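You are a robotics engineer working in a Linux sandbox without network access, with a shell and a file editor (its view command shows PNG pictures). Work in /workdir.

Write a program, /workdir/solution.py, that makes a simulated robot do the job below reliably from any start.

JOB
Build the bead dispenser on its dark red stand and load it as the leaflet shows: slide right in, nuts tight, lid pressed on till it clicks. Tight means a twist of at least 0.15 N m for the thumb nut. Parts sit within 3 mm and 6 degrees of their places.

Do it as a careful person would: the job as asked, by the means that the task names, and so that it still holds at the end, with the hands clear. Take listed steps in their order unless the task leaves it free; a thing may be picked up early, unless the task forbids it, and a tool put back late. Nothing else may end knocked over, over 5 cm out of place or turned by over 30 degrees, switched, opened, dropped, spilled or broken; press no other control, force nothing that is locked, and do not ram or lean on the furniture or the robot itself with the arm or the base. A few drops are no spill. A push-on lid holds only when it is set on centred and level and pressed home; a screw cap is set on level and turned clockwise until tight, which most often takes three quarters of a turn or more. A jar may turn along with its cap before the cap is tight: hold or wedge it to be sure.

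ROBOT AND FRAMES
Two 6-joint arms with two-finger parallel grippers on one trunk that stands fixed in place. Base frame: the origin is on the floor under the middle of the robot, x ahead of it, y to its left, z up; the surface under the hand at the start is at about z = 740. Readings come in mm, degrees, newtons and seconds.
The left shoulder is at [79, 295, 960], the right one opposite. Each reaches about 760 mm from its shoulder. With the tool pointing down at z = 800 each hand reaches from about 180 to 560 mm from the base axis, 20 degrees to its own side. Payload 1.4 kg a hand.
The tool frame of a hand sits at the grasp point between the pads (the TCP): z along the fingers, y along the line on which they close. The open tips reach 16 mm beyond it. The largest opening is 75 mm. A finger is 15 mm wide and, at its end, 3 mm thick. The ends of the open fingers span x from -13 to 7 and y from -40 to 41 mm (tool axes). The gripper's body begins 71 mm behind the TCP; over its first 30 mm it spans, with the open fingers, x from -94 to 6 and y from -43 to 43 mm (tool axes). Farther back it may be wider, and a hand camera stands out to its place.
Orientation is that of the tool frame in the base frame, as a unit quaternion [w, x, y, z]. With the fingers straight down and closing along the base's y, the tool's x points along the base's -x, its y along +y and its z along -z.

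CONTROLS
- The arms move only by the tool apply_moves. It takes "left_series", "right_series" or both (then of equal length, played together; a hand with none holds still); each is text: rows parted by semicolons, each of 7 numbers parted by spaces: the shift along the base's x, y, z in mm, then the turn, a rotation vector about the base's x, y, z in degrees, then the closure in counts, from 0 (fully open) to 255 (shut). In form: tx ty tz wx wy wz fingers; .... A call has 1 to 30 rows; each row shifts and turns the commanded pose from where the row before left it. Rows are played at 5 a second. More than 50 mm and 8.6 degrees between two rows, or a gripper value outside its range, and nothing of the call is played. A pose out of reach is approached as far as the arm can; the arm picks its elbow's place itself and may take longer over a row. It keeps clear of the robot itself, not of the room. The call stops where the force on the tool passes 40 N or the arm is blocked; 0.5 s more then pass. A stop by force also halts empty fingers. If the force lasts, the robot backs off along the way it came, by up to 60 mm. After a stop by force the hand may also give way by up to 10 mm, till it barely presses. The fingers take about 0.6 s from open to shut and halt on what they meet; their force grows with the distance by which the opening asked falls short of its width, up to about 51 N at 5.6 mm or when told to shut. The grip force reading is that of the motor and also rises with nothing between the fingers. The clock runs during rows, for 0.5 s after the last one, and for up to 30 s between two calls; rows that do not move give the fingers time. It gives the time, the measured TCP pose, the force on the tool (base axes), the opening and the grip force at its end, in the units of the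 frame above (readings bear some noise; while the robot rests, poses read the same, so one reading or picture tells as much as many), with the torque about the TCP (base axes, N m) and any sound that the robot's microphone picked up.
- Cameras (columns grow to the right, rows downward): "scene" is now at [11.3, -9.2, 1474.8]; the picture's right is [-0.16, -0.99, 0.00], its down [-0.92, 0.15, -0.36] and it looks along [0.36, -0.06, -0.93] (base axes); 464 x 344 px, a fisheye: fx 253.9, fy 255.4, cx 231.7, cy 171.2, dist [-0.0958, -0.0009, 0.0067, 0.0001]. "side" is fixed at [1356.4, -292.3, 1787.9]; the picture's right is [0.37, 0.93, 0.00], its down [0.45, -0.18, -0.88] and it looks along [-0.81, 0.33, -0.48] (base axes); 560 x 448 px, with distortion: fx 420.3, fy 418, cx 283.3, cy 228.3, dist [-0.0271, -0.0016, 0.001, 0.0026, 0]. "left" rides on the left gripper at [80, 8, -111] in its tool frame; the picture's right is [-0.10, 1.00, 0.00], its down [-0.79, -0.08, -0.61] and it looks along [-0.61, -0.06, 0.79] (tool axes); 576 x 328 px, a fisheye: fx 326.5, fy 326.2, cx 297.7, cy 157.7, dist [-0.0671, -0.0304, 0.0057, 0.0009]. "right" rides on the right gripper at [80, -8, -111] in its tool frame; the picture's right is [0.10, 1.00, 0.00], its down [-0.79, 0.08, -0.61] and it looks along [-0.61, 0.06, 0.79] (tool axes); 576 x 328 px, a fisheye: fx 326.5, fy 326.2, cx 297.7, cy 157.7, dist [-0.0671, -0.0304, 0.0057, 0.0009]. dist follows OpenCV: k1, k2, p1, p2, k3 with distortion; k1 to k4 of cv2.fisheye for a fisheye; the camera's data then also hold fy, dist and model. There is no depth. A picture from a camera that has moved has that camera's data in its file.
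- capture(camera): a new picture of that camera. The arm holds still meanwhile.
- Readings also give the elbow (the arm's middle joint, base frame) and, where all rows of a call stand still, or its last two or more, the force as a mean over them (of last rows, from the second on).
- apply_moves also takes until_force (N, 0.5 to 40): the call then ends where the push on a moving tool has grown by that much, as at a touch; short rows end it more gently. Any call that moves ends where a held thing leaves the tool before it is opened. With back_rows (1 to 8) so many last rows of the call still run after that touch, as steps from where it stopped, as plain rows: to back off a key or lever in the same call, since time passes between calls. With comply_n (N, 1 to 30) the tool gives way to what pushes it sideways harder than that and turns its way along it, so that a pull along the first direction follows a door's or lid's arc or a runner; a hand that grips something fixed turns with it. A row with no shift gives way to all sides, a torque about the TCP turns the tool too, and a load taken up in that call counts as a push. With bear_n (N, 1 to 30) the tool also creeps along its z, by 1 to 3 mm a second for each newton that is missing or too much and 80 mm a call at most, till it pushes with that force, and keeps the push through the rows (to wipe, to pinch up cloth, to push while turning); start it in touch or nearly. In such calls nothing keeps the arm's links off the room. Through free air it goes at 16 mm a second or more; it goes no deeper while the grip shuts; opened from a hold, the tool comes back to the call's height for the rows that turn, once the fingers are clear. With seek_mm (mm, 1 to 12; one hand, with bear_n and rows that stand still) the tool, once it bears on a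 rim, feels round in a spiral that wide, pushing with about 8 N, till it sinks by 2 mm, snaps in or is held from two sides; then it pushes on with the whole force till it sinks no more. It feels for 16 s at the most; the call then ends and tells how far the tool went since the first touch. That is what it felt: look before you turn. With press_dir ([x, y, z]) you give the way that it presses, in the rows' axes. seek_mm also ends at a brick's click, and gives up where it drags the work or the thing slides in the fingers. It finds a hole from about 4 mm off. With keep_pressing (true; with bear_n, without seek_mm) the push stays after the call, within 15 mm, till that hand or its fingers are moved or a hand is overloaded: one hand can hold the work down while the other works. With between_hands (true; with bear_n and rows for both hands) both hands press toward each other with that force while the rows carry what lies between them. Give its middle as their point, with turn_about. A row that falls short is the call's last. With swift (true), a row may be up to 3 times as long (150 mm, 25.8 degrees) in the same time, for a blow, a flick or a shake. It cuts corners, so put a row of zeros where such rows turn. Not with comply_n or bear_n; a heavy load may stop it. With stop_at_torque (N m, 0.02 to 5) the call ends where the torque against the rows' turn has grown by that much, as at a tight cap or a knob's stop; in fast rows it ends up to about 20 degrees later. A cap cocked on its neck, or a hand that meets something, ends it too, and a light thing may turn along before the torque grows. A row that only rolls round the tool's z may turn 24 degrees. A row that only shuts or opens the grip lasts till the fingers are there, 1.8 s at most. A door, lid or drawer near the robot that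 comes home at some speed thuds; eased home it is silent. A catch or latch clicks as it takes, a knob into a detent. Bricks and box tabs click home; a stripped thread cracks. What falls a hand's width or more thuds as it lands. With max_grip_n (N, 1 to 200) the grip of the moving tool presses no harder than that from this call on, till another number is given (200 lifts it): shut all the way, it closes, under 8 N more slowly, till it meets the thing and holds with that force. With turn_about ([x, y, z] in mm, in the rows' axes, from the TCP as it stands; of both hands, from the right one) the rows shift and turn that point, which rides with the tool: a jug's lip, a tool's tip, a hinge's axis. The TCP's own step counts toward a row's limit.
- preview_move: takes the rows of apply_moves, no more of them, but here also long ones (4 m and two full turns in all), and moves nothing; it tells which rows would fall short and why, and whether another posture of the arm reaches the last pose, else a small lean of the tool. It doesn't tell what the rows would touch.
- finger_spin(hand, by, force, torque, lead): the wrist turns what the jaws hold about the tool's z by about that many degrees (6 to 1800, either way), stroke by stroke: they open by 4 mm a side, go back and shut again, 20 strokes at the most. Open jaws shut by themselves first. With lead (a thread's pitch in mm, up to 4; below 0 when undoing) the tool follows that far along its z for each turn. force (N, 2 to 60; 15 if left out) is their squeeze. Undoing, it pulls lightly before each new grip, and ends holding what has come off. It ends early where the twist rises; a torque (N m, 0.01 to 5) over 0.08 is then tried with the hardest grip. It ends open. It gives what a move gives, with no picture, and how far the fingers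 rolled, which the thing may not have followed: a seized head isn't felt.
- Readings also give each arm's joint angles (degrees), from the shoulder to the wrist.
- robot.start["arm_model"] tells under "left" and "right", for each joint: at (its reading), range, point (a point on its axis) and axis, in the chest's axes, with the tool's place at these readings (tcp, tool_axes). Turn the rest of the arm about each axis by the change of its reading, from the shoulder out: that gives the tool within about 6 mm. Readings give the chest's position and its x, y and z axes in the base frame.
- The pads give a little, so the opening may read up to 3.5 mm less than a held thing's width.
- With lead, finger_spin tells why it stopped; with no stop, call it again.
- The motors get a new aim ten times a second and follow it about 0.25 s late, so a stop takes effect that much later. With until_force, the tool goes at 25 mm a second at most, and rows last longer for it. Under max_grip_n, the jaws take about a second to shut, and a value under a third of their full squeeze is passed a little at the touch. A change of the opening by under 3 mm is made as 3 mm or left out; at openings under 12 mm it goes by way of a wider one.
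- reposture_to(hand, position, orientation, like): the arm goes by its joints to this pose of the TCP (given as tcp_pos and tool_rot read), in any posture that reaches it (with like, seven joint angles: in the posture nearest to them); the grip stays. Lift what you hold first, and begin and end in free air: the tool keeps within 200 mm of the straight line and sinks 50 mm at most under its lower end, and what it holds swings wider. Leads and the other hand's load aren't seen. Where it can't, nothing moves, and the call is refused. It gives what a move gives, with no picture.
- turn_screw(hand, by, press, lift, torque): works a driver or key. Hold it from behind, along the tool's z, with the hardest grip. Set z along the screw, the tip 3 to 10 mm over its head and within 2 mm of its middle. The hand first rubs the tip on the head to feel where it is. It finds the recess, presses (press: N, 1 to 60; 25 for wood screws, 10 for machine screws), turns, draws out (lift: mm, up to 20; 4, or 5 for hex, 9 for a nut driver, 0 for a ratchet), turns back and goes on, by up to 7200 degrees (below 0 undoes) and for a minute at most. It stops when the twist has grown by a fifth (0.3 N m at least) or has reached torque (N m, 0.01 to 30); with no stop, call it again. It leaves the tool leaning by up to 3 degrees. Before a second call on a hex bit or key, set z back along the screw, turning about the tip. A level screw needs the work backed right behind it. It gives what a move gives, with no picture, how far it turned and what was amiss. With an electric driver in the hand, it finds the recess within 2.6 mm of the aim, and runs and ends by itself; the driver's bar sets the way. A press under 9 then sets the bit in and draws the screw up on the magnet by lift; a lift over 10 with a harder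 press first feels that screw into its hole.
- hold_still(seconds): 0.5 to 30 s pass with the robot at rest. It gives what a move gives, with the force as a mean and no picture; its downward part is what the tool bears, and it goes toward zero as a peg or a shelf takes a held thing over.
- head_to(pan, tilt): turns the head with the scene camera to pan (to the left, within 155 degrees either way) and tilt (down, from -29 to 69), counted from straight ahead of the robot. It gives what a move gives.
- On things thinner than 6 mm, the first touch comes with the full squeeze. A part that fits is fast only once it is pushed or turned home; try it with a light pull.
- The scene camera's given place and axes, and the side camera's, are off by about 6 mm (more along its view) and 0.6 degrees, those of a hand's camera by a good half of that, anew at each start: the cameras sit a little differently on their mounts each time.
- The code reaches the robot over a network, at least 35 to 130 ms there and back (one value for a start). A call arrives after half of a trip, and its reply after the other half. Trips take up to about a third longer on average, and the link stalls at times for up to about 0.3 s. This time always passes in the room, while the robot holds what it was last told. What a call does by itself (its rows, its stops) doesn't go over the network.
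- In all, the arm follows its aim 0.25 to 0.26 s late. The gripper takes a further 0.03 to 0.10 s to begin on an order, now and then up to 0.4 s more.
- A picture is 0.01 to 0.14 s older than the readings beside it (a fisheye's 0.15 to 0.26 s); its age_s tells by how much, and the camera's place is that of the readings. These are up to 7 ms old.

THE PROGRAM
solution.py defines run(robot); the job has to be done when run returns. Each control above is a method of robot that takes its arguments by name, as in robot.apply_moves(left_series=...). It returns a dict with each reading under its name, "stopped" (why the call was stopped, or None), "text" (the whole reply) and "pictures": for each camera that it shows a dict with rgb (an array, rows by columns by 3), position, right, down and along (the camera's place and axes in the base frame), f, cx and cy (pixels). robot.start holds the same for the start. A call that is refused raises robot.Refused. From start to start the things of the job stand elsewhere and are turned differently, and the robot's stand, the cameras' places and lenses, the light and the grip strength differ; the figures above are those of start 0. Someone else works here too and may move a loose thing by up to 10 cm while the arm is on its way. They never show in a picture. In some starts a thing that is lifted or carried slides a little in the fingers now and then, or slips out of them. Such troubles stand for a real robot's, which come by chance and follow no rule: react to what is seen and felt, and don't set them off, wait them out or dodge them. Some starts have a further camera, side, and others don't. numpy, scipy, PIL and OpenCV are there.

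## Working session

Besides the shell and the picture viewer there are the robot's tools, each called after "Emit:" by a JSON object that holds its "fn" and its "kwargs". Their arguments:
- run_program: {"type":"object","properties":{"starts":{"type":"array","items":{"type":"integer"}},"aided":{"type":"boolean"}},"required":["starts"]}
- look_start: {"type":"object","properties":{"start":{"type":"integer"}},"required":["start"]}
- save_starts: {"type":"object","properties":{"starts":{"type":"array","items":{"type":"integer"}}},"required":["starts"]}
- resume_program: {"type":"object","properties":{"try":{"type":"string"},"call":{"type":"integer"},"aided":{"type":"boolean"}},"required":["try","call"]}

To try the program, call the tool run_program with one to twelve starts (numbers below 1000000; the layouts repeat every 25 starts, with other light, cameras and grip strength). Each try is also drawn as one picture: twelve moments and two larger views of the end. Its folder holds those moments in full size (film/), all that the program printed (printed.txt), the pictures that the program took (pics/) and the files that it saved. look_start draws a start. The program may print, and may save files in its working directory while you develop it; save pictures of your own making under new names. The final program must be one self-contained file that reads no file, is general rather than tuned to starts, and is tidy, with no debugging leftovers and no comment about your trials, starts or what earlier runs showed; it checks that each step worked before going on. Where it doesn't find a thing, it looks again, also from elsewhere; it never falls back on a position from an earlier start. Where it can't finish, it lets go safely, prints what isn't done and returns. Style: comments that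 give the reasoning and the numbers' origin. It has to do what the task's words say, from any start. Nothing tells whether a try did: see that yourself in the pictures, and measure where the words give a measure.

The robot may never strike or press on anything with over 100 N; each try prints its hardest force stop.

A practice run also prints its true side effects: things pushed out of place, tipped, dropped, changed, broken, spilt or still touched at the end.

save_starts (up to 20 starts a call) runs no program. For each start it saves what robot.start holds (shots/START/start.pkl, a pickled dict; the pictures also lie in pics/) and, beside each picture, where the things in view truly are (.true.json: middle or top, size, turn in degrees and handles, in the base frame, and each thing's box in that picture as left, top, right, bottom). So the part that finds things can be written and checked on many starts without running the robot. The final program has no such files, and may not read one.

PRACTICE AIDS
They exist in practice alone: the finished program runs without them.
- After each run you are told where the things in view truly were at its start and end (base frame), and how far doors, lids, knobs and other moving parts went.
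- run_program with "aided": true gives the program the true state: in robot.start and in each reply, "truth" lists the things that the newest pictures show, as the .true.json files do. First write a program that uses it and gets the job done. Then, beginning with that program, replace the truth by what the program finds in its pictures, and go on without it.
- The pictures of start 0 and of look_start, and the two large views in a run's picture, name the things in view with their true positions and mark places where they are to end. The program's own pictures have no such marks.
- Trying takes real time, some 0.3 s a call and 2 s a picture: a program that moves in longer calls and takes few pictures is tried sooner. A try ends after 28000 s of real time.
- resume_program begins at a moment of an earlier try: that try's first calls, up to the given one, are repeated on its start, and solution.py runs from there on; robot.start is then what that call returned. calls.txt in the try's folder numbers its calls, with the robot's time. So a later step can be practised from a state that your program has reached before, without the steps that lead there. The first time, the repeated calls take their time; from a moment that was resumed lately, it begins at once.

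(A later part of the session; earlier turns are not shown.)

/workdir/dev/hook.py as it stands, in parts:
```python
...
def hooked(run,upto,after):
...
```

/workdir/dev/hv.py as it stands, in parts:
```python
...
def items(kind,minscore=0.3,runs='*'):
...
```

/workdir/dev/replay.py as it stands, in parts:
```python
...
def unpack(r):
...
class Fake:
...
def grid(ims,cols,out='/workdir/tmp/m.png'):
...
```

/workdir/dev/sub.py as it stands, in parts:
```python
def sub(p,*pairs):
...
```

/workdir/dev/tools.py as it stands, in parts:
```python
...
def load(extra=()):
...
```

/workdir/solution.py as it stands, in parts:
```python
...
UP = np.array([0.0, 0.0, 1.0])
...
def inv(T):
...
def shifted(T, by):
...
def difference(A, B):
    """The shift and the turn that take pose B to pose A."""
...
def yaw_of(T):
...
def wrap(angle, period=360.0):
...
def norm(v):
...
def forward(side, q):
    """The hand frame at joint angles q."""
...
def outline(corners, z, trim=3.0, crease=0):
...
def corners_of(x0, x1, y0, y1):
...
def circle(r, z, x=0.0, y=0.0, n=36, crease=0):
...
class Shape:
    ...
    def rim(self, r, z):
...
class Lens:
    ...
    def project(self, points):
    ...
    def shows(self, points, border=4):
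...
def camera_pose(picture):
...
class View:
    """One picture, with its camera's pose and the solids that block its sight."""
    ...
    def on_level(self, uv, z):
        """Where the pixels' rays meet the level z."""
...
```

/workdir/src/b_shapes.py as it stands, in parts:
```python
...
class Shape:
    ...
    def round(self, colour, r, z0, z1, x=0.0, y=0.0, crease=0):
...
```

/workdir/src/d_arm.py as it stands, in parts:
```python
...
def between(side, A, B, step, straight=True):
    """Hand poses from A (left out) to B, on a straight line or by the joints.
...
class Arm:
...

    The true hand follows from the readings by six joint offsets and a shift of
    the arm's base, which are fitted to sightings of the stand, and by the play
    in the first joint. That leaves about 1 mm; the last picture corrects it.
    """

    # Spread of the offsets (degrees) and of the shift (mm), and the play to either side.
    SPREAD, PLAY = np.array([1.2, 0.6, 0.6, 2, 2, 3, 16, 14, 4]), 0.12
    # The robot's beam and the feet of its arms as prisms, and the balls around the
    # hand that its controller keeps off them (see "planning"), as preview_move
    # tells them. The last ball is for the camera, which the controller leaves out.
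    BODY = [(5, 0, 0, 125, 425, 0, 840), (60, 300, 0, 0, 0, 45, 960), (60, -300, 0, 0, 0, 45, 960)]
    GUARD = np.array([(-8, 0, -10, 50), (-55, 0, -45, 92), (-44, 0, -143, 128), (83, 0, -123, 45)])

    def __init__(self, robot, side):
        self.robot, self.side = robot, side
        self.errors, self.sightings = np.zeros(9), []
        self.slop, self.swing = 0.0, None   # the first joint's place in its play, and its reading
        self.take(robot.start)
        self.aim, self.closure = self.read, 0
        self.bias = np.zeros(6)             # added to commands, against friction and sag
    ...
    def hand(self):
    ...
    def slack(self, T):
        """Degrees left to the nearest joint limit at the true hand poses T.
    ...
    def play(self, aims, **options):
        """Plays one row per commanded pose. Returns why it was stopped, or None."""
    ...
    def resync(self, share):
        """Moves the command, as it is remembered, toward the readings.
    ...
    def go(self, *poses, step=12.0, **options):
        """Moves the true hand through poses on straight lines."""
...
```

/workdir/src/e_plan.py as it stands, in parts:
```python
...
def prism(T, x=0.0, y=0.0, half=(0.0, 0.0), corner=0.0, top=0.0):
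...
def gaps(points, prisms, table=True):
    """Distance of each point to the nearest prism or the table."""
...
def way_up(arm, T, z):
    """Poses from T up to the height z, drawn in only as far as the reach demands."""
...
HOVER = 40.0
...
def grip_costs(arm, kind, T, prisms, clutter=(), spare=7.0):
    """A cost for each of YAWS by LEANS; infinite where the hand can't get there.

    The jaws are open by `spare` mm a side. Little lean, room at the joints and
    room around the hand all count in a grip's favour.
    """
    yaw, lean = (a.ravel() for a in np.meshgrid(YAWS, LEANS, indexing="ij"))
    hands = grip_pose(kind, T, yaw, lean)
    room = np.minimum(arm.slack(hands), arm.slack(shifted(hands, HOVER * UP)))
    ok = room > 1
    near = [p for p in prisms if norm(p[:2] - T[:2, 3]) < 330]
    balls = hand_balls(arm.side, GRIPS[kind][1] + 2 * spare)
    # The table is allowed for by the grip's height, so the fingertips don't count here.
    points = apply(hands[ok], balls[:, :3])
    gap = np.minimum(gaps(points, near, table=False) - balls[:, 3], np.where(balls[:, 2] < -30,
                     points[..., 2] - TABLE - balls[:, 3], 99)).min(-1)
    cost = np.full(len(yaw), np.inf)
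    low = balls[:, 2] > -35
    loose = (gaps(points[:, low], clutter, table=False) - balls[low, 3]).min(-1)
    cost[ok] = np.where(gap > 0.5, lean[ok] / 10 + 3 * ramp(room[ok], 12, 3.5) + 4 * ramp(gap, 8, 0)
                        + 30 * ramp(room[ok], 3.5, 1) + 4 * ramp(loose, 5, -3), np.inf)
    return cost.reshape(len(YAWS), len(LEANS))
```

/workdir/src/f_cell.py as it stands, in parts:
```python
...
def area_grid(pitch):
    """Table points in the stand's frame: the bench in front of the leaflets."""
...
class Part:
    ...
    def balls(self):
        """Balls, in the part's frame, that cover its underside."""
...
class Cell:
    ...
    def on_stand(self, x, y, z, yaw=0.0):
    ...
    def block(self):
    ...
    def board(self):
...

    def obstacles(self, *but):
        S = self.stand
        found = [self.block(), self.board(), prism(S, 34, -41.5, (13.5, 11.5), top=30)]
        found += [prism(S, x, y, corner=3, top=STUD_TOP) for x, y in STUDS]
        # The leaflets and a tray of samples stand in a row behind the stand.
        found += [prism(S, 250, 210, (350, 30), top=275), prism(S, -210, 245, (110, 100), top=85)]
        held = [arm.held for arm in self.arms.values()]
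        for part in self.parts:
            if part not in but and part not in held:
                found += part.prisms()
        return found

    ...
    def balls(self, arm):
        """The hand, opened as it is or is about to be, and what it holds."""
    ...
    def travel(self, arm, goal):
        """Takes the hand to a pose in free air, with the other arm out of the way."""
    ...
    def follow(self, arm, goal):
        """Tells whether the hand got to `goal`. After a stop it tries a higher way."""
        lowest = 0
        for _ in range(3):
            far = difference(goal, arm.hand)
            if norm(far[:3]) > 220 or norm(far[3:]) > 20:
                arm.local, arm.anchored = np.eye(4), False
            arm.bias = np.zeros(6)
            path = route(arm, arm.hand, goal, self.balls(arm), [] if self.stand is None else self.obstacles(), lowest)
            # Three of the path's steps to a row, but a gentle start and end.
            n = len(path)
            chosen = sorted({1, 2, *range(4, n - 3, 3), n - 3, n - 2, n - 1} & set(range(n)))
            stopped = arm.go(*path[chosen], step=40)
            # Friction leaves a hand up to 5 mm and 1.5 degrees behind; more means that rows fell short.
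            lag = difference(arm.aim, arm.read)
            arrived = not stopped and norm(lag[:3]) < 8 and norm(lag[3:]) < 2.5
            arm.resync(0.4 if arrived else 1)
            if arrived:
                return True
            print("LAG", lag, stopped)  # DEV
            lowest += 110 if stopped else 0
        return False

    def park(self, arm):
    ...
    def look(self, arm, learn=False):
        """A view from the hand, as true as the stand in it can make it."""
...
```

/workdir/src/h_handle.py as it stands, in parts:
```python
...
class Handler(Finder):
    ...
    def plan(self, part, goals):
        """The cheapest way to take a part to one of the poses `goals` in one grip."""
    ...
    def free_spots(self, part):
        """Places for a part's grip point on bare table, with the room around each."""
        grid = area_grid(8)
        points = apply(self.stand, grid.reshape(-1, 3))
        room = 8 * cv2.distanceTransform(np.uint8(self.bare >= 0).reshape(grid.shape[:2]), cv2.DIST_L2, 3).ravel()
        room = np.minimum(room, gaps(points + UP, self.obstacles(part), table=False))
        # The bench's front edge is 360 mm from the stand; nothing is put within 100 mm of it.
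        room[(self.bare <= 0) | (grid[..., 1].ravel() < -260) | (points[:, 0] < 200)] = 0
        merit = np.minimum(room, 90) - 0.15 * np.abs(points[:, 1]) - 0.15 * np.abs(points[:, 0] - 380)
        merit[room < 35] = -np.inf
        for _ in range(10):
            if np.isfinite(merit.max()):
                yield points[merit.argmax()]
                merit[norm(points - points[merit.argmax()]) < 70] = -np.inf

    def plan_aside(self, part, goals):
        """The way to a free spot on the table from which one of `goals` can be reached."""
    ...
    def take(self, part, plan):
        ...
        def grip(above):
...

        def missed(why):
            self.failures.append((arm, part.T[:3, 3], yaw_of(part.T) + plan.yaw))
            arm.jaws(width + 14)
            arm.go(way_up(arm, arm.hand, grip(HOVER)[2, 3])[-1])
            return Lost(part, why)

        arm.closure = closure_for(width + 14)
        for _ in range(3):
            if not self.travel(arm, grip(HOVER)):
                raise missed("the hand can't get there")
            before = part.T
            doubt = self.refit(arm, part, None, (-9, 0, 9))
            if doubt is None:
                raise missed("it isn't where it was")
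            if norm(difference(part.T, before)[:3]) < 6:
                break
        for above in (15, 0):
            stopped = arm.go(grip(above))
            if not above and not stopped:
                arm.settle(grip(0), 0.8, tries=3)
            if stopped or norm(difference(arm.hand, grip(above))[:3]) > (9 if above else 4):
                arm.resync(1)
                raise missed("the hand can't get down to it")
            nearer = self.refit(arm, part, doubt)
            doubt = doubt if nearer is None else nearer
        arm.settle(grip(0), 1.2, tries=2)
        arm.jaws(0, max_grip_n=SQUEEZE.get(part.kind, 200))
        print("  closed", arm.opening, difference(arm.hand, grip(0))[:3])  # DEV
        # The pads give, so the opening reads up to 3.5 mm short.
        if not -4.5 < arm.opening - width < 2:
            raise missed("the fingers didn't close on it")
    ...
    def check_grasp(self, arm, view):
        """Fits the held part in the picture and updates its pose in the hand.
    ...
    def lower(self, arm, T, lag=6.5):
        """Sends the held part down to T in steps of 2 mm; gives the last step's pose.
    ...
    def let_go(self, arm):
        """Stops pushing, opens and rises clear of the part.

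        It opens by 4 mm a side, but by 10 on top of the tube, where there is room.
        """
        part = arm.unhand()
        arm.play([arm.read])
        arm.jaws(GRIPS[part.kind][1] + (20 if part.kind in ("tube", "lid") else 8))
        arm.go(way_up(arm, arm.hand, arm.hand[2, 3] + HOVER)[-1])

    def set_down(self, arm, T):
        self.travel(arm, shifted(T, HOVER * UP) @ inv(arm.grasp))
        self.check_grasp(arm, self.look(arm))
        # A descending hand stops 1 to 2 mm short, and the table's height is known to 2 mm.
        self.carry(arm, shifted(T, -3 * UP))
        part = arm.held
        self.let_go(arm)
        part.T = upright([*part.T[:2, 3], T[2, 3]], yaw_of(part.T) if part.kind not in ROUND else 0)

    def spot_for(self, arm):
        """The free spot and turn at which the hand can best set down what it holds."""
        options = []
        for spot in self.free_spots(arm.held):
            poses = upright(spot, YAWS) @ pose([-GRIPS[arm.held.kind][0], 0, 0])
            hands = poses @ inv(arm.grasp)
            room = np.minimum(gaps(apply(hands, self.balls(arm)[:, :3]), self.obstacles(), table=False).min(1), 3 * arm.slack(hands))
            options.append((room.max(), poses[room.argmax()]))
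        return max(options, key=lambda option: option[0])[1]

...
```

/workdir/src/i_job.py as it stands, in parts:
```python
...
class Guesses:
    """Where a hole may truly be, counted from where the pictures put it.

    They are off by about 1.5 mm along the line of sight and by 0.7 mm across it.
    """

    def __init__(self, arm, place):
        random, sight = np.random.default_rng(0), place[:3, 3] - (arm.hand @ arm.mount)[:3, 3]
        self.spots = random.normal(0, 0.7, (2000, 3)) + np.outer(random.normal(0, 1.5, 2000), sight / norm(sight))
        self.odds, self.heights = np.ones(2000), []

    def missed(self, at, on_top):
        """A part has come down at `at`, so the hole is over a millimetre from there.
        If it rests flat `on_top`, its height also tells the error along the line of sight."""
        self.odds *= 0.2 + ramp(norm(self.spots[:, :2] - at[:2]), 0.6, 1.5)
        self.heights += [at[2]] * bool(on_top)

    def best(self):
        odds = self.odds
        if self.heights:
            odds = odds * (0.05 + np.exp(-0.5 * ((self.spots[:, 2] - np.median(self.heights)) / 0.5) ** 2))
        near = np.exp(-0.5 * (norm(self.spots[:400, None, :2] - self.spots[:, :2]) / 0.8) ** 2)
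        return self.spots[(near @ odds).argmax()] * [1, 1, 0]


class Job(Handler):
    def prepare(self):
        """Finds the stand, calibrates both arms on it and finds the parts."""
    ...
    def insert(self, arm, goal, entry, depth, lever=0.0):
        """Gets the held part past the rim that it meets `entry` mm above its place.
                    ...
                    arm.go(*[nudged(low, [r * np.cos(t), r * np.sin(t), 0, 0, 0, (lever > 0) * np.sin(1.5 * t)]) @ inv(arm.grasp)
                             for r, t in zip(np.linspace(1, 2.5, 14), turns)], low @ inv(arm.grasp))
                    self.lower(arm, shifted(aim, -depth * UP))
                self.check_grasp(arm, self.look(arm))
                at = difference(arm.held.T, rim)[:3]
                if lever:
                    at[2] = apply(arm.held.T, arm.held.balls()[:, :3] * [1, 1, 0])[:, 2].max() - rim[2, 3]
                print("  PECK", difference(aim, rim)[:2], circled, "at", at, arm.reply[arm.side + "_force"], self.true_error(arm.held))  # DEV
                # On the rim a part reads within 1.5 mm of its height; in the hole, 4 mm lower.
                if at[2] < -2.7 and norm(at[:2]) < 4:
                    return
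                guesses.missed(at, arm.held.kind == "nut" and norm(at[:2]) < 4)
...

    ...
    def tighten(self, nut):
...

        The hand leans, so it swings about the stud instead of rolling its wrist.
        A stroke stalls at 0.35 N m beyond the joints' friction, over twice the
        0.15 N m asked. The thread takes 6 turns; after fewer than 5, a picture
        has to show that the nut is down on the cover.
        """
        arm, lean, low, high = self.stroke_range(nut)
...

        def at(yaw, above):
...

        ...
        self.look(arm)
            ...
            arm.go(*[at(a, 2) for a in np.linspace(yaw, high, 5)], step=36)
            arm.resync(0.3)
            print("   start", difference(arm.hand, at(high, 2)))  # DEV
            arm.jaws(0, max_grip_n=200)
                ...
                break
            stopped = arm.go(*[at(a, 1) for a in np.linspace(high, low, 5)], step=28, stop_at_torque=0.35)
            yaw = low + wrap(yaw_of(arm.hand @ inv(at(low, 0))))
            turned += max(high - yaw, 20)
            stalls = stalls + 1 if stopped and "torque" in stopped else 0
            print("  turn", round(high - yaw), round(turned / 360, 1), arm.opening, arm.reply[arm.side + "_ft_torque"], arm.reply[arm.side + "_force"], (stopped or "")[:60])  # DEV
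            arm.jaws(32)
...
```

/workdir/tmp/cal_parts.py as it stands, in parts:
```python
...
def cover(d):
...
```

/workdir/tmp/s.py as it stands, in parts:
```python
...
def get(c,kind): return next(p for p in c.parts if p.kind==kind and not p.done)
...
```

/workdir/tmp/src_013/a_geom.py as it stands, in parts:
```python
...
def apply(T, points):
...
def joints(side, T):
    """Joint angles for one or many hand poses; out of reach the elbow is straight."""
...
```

View /workdir/runs/015_start0/film.png

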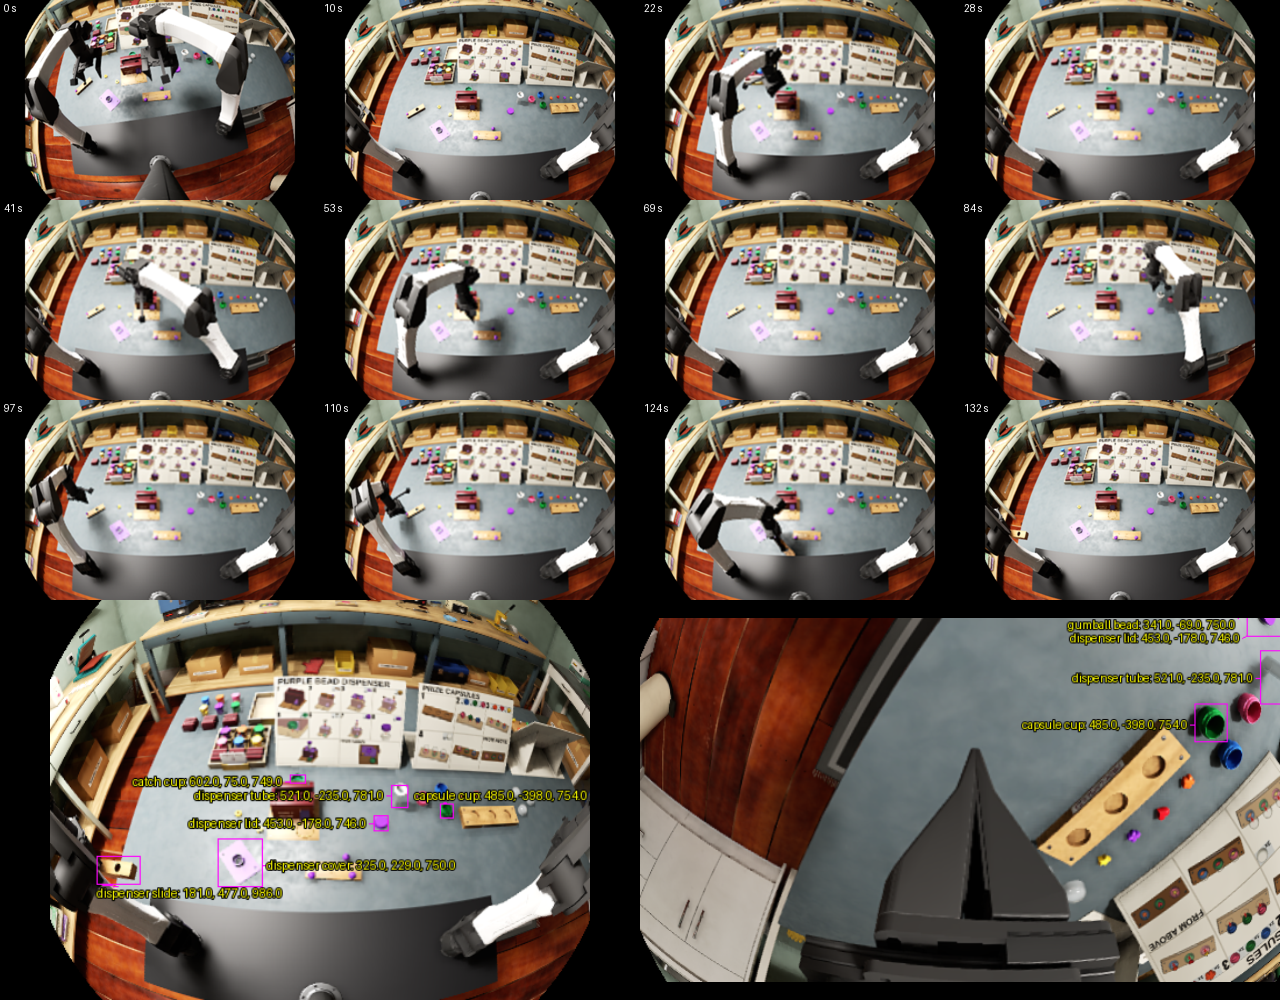

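```bash
cd /workdir; cat > tmp/t6.py <<'E'
import sys; sys.path.insert(0,'/workdir/dev')
from hook import *
def after(m,j,arm,i,aims,k):
    if 47<=i<=53:
        print(i,'aim',aims[-1][:3,3],'read',arm.read[:3,3],'q aim',m.joints('left',aims[-1]),'slack',arm.slack(arm.hand))
        P=m.apply(arm.read,arm.GUARD[:,:3]); print('   guard',P.round(),m.gaps(P,arm.BODY,table=False)-arm.GUARD[:,3], arm.reply['left_elbow'])
        if arm.held: print('   slide',m.apply(arm.hand@arm.grasp,[[-67,17,0],[-67,-17,0],[67,0,0]]).round().tolist())
        print('   ',[t['centre'] for t in arm.reply.get('truth',[]) if 'slide' in t['name']])
hooked('runs/015_start0',53,after)
E
python3 tmp/t6.py 2>&1 | tr -s ' ' | tr '\n' ' ' | sed 's/ \([0-9][0-9] aim\)/\n\1/g'; echo; python3 dev/pics.py runs/015_start0 1.5 2 48,52
```

```text
47 aim [405.92 458.31 813.19] read [405.36 457.35 810.61] q aim [-30.92 28.37 106.65 42.28 90.57 96.99] slack 20.85943165292504  guard [[400. 463. 821.]  [370. 499. 856.]  [374. 488. 954.]  [452. 388. 933.]] [222.82 159.75 147.98 290.62] [186.0, 375.0, 1192.1]  slide [[475.0, 341.0, 779.0], [503.0, 361.0, 779.0], [413.0, 461.0, 779.0]]  [[440.0, 406.0, 795.0]]
49 aim [249.57 99.24 811.08] read [267.71 95.04 812.46] q aim [ 38.43 12.53 129.84 34.7 90.76 71.69] slack 24.360995080329186  guard [[273. 100. 823.]  [307. 128. 861.]  [287. 125. 958.]  [186. 51. 929.]] [93.07 86.5 68.38 59.97] [119.9, 253.0, 1217.8]  slide [[168.0, 49.0, 774.0], [186.0, 20.0, 775.0], [291.0, 105.0, 781.0]]  [[225.0, 73.0, 802.0]]
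50 aim [249.57 99.24 811.08] read [262.5 99.24 807.65] q aim [ 38.43 12.53 129.84 34.7 90.76 71.69] slack 21.694437285016903  guard [[268. 104. 818.]  [303. 130. 857.]  [283. 125. 954.]  [180. 54. 922.]] [87.97 81.6 62.3 51.53] [121.2, 252.1, 1218.0]  slide [[163.0, 57.0, 768.0], [180.0, 28.0, 769.0], [287.0, 111.0, 777.0]]  [[223.0, 76.0, 799.0]]
51 aim [249.57 99.24 811.08] read [257.43 104.06 807.23] q aim [ 38.43 12.53 129.84 34.7 90.76 71.69] slack 21.056799992725526  guard [[263. 108. 818.]  [299. 133. 857.]  [281. 127. 953.]  [177. 58. 923.]] [83.23 78.28 60.96 50.14] [121.0, 250.8, 1217.1]  slide [[156.0, 65.0, 770.0], [172.0, 36.0, 769.0], [281.0, 116.0, 776.0]]  [[221.0, 79.0, 799.0]]
53 aim [247.46 96.19 766.09] read [208.58 95.09 774.23] q aim [ 44.54 20.29 131.85 24.34 98.56 65.83] slack 6.59134029110227  guard [[216. 97. 784.]  [261. 111. 819.]  [254. 100. 917.]  [134. 57. 897.]] [36.35 39.37 17.64 11.99] [138.8, 218.0, 1206.8]  slide [[105.0, 58.0, 767.0], [122.0, 28.0, 763.0], [228.0, 109.0, 745.0]]  [[180.0, 62.0, 766.0]] log ends 
```

View /workdir/tmp/m.png

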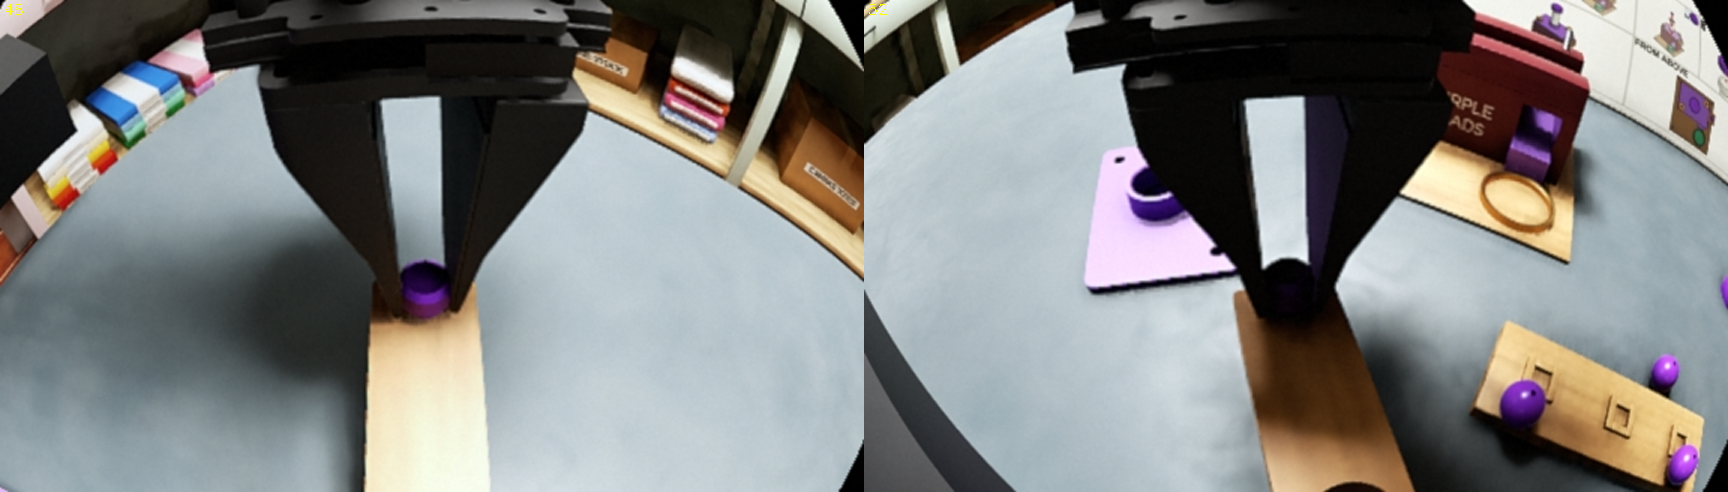

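```bash
cd /workdir; python3 dev/stops.py runs/013_start17 | grep -v torque | cut -c1-380 | head -12; python3 - <<'E'
import sys; sys.path.insert(0,'/workdir/dev')
from replay import *
m=types.ModuleType('sol'); exec(open('solution.py').read(),m.__dict__)
L=[e for e in pickle.load(open('runs/015_start0/log.pkl','rb')) if e[0]=='capture']
p=unpack(L[0][2])['pictures']['scene']; v=m.View(p,m.camera_pose(p)); g=p['rgb'].astype(float)
for u in (150,200,232,280,330):
    col=g[:,u].mean(1); r=250+np.argmin(np.diff(col[250:320])); print(u,r,v.on_level([u,r+.5],840),v.on_level([u,r+.5],800))
p=unpack([e for e in L if 'left' in e[2]['pictures']][-1][2])['pictures']['left']
E
```

```text
501 r 18 [182.1, -441.0, 825.6] [-41.8, 4.7, 0.0, 138.3, 41.3, 88.5, -39.8] [-1.3, 0.5, 0.0] stopped in row 13 (right hand): the arm was blocked (arm near the robot's body); the commanded pose is now the measured one
557 r 2 [418.2, -375.6, 928.7] [-16.6, 18.6, 0.0, 93.9, 67.1, 94.4, 102.8] [-2.9, 0.8, -0.9] heard: thud
645 r 2 [288.8, -411.1, 771.7] [-20.5, 7.0, 0.0, 158.0, -13.5, 104.9, 25.8] [0.9, 0.6, 2.6] stopped in row 2 (right hand): the force on the tool passed its limit at 45 N (the readings are from after the stop); the commanded pose is now the measured one
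646 r 1 [288.3, -411.6, 771.7] [-20.7, 6.9, 0.0, 158.2, -13.8, 104.7, 25.5] [0.6, 2.8, 4.5] stopped in row 1 (right hand): the force on the tool passed its limit at 44 N (the readings are from after the stop); the commanded pose is now the measured one
647 r 2 [288.1, -412.3, 771.3] [-21.0, 6.8, 0.0, 158.5, -14.5, 104.4, 25.3] [-0.4, 1.7, 4.4] stopped in row 2 (right hand): the force on the tool passed its limit at 45 N (the readings are from after the stop); the commanded pose is now the measured one
648 r 2 [287.8, -412.7, 771.4] [-21.2, 6.7, 0.0, 158.7, -14.8, 104.2, 25.0] [-0.7, 1.5, 3.7] stopped in row 2 (right hand): the force on the tool passed its limit at 45 N (the readings are from after the stop); the commanded pose is now the measured one
707 r 1 [417.3, -374.4, 919.2] [-16.4, 18.1, 0.0, 96.7, 64.1, 94.6, 102.8] [1.3, -1.3, 14.3] heard: snap
150 263 [178.57 222.29 840.  ] [187.74 235.96 800.  ]
200 267 [177.53  82.79 840.  ] [186.64  87.88 800.  ]
232 267 [179.26  -0.99 840.  ] [188.48  -1.04 800.  ]
280 266 [ 177.79 -127.82  840.  ] [ 186.91 -135.67  800.  ]
330 261 [ 178.25 -273.78  840.  ] [ 187.41 -290.61  800.  ]
```

```bash
cd /workdir; cat > tmp/t4b.py <<'E'
import pickle,re,types,glob,json,numpy as np
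from scipy.optimize import minimize
np.set_printoptions(precision=1,suppress=True,linewidth=170)
m=types.ModuleType('s'); exec(''.join(open(f).read() for f in sorted(glob.glob('src/[a-e]*.py'))),m.__dict__)
H=m.forward('right',np.array([-20.5,7,158,-13.5,104.9,25.8])); print('camera at contact',m.apply(H,[83,-8,-123]))
P=[p for p in pickle.load(open('runs/014_start17/prev.pkl','rb')) if 'joint' not in p[2]['text']]
T=np.array([p[0] for p in P]);y=np.array(['body' in p[2]['text'] for p in P]); print(len(y),y.sum())
def G(x,T=T):
    B=np.array([(x[0],0,x[1],x[2]),(x[3],0,x[4],x[5]),(-44,0,x[6],x[7])])
    return m.gaps(m.apply(T,B[:,:3]),[(0,0,0,170,x[11],0,878),(60,-300,0,0,0,x[8],x[9])],table=False)-B[:,3]
x0=np.array([-8,-10,12,-55,-45,52,-143,88,80,1000,0,465.])
def loss(x): return np.logaddexp(0,np.where(y,1,-1)*G(x).min(1)/3).sum()+((x-x0)**2).sum()/2000
for x in (x0,minimize(loss,x0,method='Powell').x):
    g=G(x).min(1); print(x,loss(x),((g<0)!=y).sum(),np.sort(g[y])[-12:],np.sort(g[~y])[:12])
E
python3 tmp/t4b.py; python3 - <<'E'
import sys; sys.path.insert(0,'/workdir/dev')
from replay import *
m=types.ModuleType('sol'); exec(open('solution.py').read(),m.__dict__)
L=[e for e in pickle.load(open('runs/015_start0/log.pkl','rb')) if e[0]=='capture']
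p=unpack(L[0][2])['pictures']['scene']; v=m.View(p,m.camera_pose(p)); im=cv2.resize(p['rgb'][...,::-1],None,fx=2.5,fy=2.5)
for q in m.outline(m.corners_of(-170,170,-465,465),878)[:,:3]:
    u=v.lens.project(m.apply(m.inv(v.T),q)); cv2.circle(im,tuple((u*2.5).astype(int)),2,(0,255,0),-1)
cv2.imwrite('tmp/m.png',im[500:])
E
```

```text
camera at contact [ 198.  -316.1  825.2]
670 173
[  -8.  -10.   12.  -55.  -45.   52. -143.   88.   80. 1000.    0.  465.] 192.94544916890243 55 [-7.9 -6.7 -5.8 -4.3 -0.6 -0.1  0.8  1.6  4.   5.1 22.6 32. ] [-33.7 -28.3 -27.7 -21.5 -20.9 -18.9 -18.2 -16.3 -16.  -14.7 -13.6 -11.2]
[ -14.   -24.4   17.2  -53.8  -69.3   56.9 -159.1   81.5   80.6  999.3   -0.   448. ] 87.69616332755095 25 [ 0.3  3.8  5.1  5.3  6.7  7.1  7.4  7.5 11.  11.9 30.1 37.9] [-23.7 -10.4  -9.   -7.8  -5.4  -4.   -3.6  -3.3  -3.1  -1.6  -1.4  -1.2]
```

View /workdir/tmp/m.png

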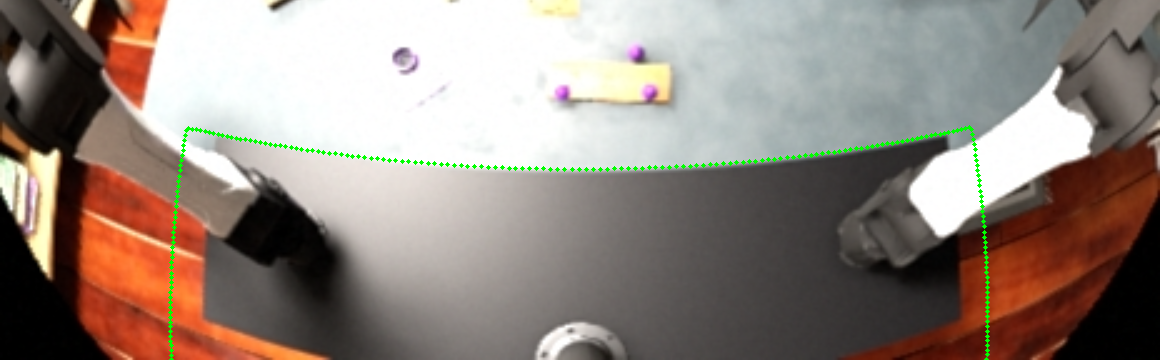

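```bash
cd /workdir/dev; python3 - <<'E'
from sub import sub
sub('d_arm.py',
('''    # The robot's beam and the feet of its arms as prisms, and the balls around the
    # hand that its controller keeps off them (see "planning"), as preview_move
    # tells them. The last ball is for the camera, which the controller leaves out.
''','''    # The controller keeps these balls around the hand off these prisms, the core of the
    # robot's beam and the feet of its arms; fitted to the answers of preview_move.
'''),
(''', (-44, 0, -143, 128), (83, 0, -123, 45)])''',''', (-44, 0, -143, 128)])'''),
)
sub('e_plan.py',
('''    near = [p for p in prisms if norm(p[:2] - T[:2, 3]) < 330]''','''    near = [p for p in prisms if gaps(T[:3, 3], [p], table=False) < 240]'''),
)
sub('f_cell.py',
('''    def obstacles(self, *but):
        S = self.stand
        found = [self.block(), self.board(), prism(S, 34, -41.5, (13.5, 11.5), top=30)]
''','''    def obstacles(self, *but):
        # The robot's own beam, 8 mm larger than the head camera shows it.
        S, found = self.stand, [prism(np.eye(4), half=(180, 423), top=888)]
        if S is None:
            return found
        found += [self.block(), self.board(), prism(S, 34, -41.5, (13.5, 11.5), top=30)]
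'''),
('''self.balls(arm), [] if self.stand is None else self.obstacles(), lowest)''','''self.balls(arm), self.obstacles(), lowest)'''),
('''        """Tells whether the hand got to `goal`. After a stop it tries a higher way."""
        lowest = 0
        for _ in range(3):
''','''        """Tells whether the hand got to `goal`; if it doesn't at once, it tries higher ways."""
        for lowest in (0, 110, 230):
'''),
('''            # Friction leaves a hand up to 5 mm and 1.5 degrees behind; more means that rows fell short.
            lag = difference(arm.aim, arm.read)
            arrived = not stopped and norm(lag[:3]) < 8 and norm(lag[3:]) < 2.5
            arm.resync(0.4 if arrived else 1)
            if arrived:
                return True
            print("LAG", lag, stopped)  # DEV
            lowest += 110 if stopped else 0
        return False
''','''            # Friction leaves a hand up to 5 mm and 1.5 degrees behind.
            lag = difference(arm.aim, arm.read)
            if not stopped and norm(lag[:3]) < 8 and norm(lag[3:]) < 2.5:
                arm.resync(0.4)
                return True
            print("LAG", lag, stopped)  # DEV
            if not stopped:
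                # Either it presses on something, or rows fell short. Back in free air only the latter shows.
                arm.go(*path[:-8:-1])
                arm.resync(1)
        return False
'''),
)
sub('h_handle.py',
('''        arm.play([arm.read])''','''        arm.play(between(arm.side, arm.aim, arm.read, 12))'''),
('''                arm.resync(1)
                raise missed''','''                raise missed'''),
('''            arm.go(way_up(arm, arm.hand, grip(HOVER)[2, 3])[-1])
''','''            arm.go(way_up(arm, arm.hand, grip(HOVER)[2, 3])[-1])
            arm.resync(1)
'''),
('''        room[(self.bare <= 0) | (grid[..., 1].ravel() < -260) | (points[:, 0] < 200)] = 0''','''        room[(self.bare <= 0) | (grid[..., 1].ravel() < -260) | (points[:, 0] < 200)] = 0'''),
('''        self.travel(arm, shifted(T, HOVER * UP) @ inv(arm.grasp))
        self.check_grasp(arm, self.look(arm))
''','''        for _ in range(3):
            if self.travel(arm, shifted(T, HOVER * UP) @ inv(arm.grasp)):
                break
            self.bare[norm(apply(self.stand, area_grid(8).reshape(-1, 3)) - T[:3, 3]) < 50] = -1
            T = self.spot_for(arm)
        self.check_grasp(arm, self.look(arm))
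'''),
('''            hands = poses @ inv(arm.grasp)
            room = np.minimum(gaps(apply(hands, self.balls(arm)[:, :3]), self.obstacles(), table=False).min(1), 3 * arm.slack(hands))
''','''            hands, balls = poses @ inv(arm.grasp), self.balls(arm)
            room = (gaps(apply(hands, balls[:, :3]), self.obstacles(), table=False) - balls[:, 3]).min(1)
            room = np.minimum(room, 3 * arm.slack(hands))
'''),
)
sub('i_job.py',
('''    They are off by about 1.5 mm along''','''    They are off by about 2 mm along'''),
('''random.normal(0, 1.5, 2000)''','''random.normal(0, 2, 2000)'''),
('''        self.odds, self.heights = np.ones(2000), []
''','''        self.odds, self.heights = np.ones(2000), []

    @property
    def level(self):
        """The height of the rim."""
        return max(self.heights, default=0.0)
'''),
('''(self.spots[:, 2] - np.median(self.heights))''','''(self.spots[:, 2] - self.level)'''),
('''                # On the rim a part reads within 1.5 mm of its height; in the hole, 4 mm lower.
                if at[2] < -2.7 and norm(at[:2]) < 4:''','''                # In the hole a part gets at least 4 mm lower than on the rim.
                if at[2] < guesses.level - 2.7 and norm(at[:2]) < 4:'''),
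('''        A stroke stalls at 0.35 N m beyond the joints' friction, over twice the
        0.15 N m asked. The thread takes 6 turns; after fewer than 5, a picture
        has to show that the nut is down on the cover.
''','''        A stroke stalls at 0.2 N m beyond the joints' friction, against the 0.15
        asked; or the pads slip, and then the twist reads over 0.3 N m, where a
        free nut gives 0.1. The thread takes 6 turns; after fewer than 5, a
        picture has to show that the nut is down on the cover.
'''),
('''            stopped = arm.go(*[at(a, 1) for a in np.linspace(high, low, 5)], step=28, stop_at_torque=0.35)
            yaw = low + wrap(yaw_of(arm.hand @ inv(at(low, 0))))
            turned += max(high - yaw, 20)
            stalls = stalls + 1 if stopped and "torque" in stopped else 0
''','''            # Slower toward the end, as a stop takes effect a quarter of a second late.
            stopped = arm.go(*[at(a, 1) for a in np.linspace(high, high - 30 if stalls else low, 5)],
                             step=14 if stalls else 18 if turned > 5.5 * 360 else 28, stop_at_torque=0.2)
            yaw = low + wrap(yaw_of(arm.hand @ inv(at(low, 0))))
            turned += max(high - yaw, 20)
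            stalled = "torque" in (stopped or "") or arm.reply[arm.side + "_ft_torque"][2] > 0.27
            stalls = stalls + 1 if stalled else 0
'''),
('''            arm.resync(0.3)
''','''            arm.resync(0.4)
'''),
)
E
cd ..; ./build.sh dev
cat > tmp/plans.py <<'E'
"""plans.py RUN.. : plan costs for the parts as found in those runs, with the current source."""
import sys; sys.path.insert(0,'/workdir/dev')
from replay import *
new=types.ModuleType('new'); exec(open('/workdir/solution.py').read(),new.__dict__)
for run in sys.argv[1:]:
    m=types.ModuleType('sol'); exec(compile(open(run+'/solution.py').read(),'sol','exec'),m.__dict__)
    fake=Fake(pickle.load(open(run+'/log.pkl','rb'))); m.time=types.SimpleNamespace(sleep=lambda t:0,process_time=lambda:0)
    j=m.Job(fake)
    with contextlib.redirect_stdout(io.StringIO()): j.prepare()
    J=new.Job(fake); J.stand=j.stand; J.bare=j.bare; J.parts=[new.Part(p.kind,p.T) for p in j.parts]
    for s in J.arms: J.arms[s].errors=j.arms[s].errors
    G={'slide':[J.on_stand(22,0,60)],'cover':[J.on_stand(0,0,81.7,y) for y in (0,180)],'nut':[J.on_stand(45,28,87.7)],'cup':[J.on_stand(*new.RING,4)],'tube':[J.on_stand(0,0,87.7)],'bead':[J.on_stand(0,0,172)],'lid':[J.on_stand(0,0,164)]}
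    print(run)
    for k,g in G.items():
        for p in [p for p in J.parts if p.kind==k]:
            a,b=J.plan(p,g),J.plan_aside(p,g)
            print('  ',k,p.T[:3,3].round(),round(a.cost,1),a.arm and a.arm.side,a.lean,a.yaw,'| aside',round(b.cost,1),b.arm and (b.arm.side,b.goal[:2,3].round()))
            J.parts.remove(p)
E
python3 tmp/plans.py runs/015_start17 runs/015_start0; grep -E "^(STEP|TAKE|ASIDE|TIGHTEN|LAG|Looking|Stopped|Dropped|Done)|PECK|PILE|mouth|left " runs/015_start17/out.txt | cut -c1-150
```

```text
2046 solution.py
runs/015_start17
   slide [443.  -5. 740.] 0.0 right 0 180 | aside 0.0 ('right', array([352., -18.]))
   cover [ 623. -195.  742.] 5.9 right 25 145 | aside 6.0 ('right', array([409., -18.]))
   nut [ 564. -361.  739.] 0.8 right 0 20 | aside 0.8 ('right', array([409., -18.]))
   nut [ 409. -143.  740.] 0.0 right 0 55 | aside 0.0 ('right', array([409., -18.]))
   cup [ 441. -470.  740.] 2.6 right 5 90 | aside 2.6 ('right', array([409., -18.]))
   tube [ 324. -569.  740.] 0.0 right 0 20 | aside 0.0 ('right', array([409., -18.]))
   bead [ 229. -372.  740.] 28.9 right 0 195 | aside 28.9 ('right', array([409., -18.]))
   bead [ 160. -511.  740.] 22.1 right 0 10 | aside 22.1 ('right', array([409., -18.]))
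   bead [ 303. -408.  740.] 1.6 right 15 150 | aside 3.1 ('right', array([409., -18.]))
   lid [ 275. -505.  742.] 0.0 right 0 20 | aside 0.0 ('right', array([409., -18.]))
runs/015_start0
   slide [452. 408. 741.] 7.1 left 25 0 | aside 4.2 ('left', array([295., 107.]))
   cover [334. 226. 742.] 0.9 left 0 355 | aside 0.9 ('left', array([381., 281.]))
   nut [491. 248. 739.] 5.3 left 25 60 | aside 5.3 ('left', array([318., 129.]))
   nut [439. 175. 739.] 5.3 left 25 30 | aside 5.3 ('left', array([318., 129.]))
   cup [616.  75. 739.] 12.9 left 25 50 | aside 11.7 ('left', array([318., 129.]))
   tube [ 535. -237.  740.] 8.0 right 40 120 | aside 4.7 ('right', array([318., 129.]))
   bead [289. -85. 750.] 4.4 left 0 0 | aside 6.9 ('left', array([318., 129.]))
   bead [352. -71. 740.] 2.6 left 0 85 | aside 5.0 ('right', array([423., -79.]))
   bead [295.  21. 750.] 4.6 left 0 70 | aside 7.1 ('right', array([423., -79.]))
   lid [ 463. -179.  740.] 8.0 left 40 25 | aside 5.0 ('right', array([431., -87.]))
left mount [-7.43 -5.36  3.58 -0.16  0.04  0.13] off [-1.01  0.59  0.12  0.82  1.67 -0.75 -2.61 -3.9  -1.02]
STEP slide 29.9
TAKE slide right 0.0 0 180 [443.44  -5.39 740.32]
  PECK [0. 0.] False at [-0.22 -0.58 -5.69] [0.4, 0.4, 1.0] TRUE [ 0.9  0.2 -0.6] tilt 1
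  left slide 0.99 79 [-0.24 -0.94  0.33 -0.34 -0.46  0.1 ] TRUE [ 1.2 -0.4 -0.2] tilt 0
STEP cover 29.9
TAKE cover right 5.9 25 145 [ 623.37 -194.81  741.82]
  PECK [0. 0.] False at [-0.26  0.18 -6.12] [-0.1, 0.4, 1.8] TRUE [ 0.3 -1.  -1.9] tilt 2
  left cover 0.78 99 [ 1.18 -0.41 -1.23 -0.33 -1.26  0.02] TRUE [-0.8  0.9 -1.1] tilt 0
STEP nut 1 29.9
TAKE nut right 2.8 0 230 [ 563.62 -360.79  739.38]
  PECK [0. 0.] False at [-0.12  0.85 -4.08] [-1.9, 1.8, 6.8] TRUE [ 0.1 -1.1  0.9] tilt 0
  left nut 0.91 94 [-0.18  1.6  -0.25 -1.51 -0.18 -0.  ] TRUE [-0.4 -1.7 -0.3] tilt 0
TIGHTEN right 0 5 125
  left nut 0.81 94 [ 0.22  0.51 -0.9  -0.87  0.05 -0.  ] TRUE [ 0.1 -0.6 -0.2] tilt 0
TIGHTEN right 0 5 125
  turn 86 1.6 0.0 [-0.05, -0.01, -0.04] [0.1, -0.5, -0.1] stopped in row 16 (right hand): the held thing left the tool
  left nut 0.89 94 [ 0.32  0.65 -0.58  0.03  0.76 -0.  ] TRUE [-0.  -0.4  0.1] tilt 0
STEP nut 2 29.9
TAKE nut right 2.8 0 55 [ 408.7  -143.14  740.4 ]
  PECK [0. 0.] False at [ 0.57 -0.   -6.26] [1.7, -1.2, 4.2] TRUE [ 0.1  0.  -1.3] tilt 0
  left nut 0.92 94 [ 0.48  0.53 -0.79  0.67  0.16 -0.  ] TRUE [-0.1 -0.4 -0.8] tilt 0
TIGHTEN right 0 25 145
  left nut 0.85 95 [ 0.42  0.8  -1.02 -1.03  0.81  0.  ] TRUE [-0.5 -0.7 -0.3] tilt 0
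STEP catch cup 29.9
TAKE cup right 3.0 0 35 [ 440.55 -470.04  740.47]
  left cup 0.89 45 [-0.44 -0.43  0.42  0.1   0.05  0.  ] TRUE [ 0.7 -0.   0.7] tilt 0
STEP tube 29.9
TAKE tube right 0.0 0 20 [ 323.73 -569.04  739.84]
  PECK [0. 0.] False at [ 0.79  0.35 -6.94] [-0.5, 0.1, 1.2] TRUE [-0.3 -0.2 -0.6] tilt 1
  left tube 0.74 97 [ 0.69 -0.11 -0.43 -0.42 -0.24 -0.  ] TRUE [-0.2 -0.5  0.3] tilt 0
STEP bead 1 29.9
TAKE bead right 3.9 0 85 [ 229.13 -372.13  739.9 ]
  mouth 0.72 66 [ 0.35  0.56 -0.19]
  left tube 0.78 97 [ 1.01 -0.36 -0.46 -0.47 -0.72 -0.  ] TRUE [-0.8  0.4  0.2] tilt 0
STEP bead 2 29.9
TAKE bead right 4.3 0 355 [ 303.35 -408.5   740.33]
  mouth 0.73 65 [ 0.25  0.44 -0.13]
  left tube 0.75 94 [ 0.83 -0.33 -0.39 -0.23 -0.3  -0.  ] TRUE [-0.  -0.2  0.3] tilt 0
  PILE right 0 0.0 0.0
STEP bead 3 29.9
TAKE bead right 6.0 0 25 [ 160.22 -511.12  739.76]
  mouth 0.77 65 [ 0.44 -0.05 -0.13]
  left tube 0.78 95 [ 1.37 -0.27 -0.46  0.01 -0.71 -0.  ] TRUE [-0.8 -0.6  0.2] tilt 0
  PILE right 0 0.98 0.0
STEP lid 29.9
TAKE lid right 1.6 0 45 [ 275.01 -504.55  741.51]
  mouth 0.71 42 [ 0.22  0.33 -0.03]
  left lid 0.77 70 [-0.11  0.12 -0.13  0.7   0.13 -0.  ] TRUE [-0.1 -0.9  0.2] tilt 0
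Done: the dispenser is built and loaded.
```

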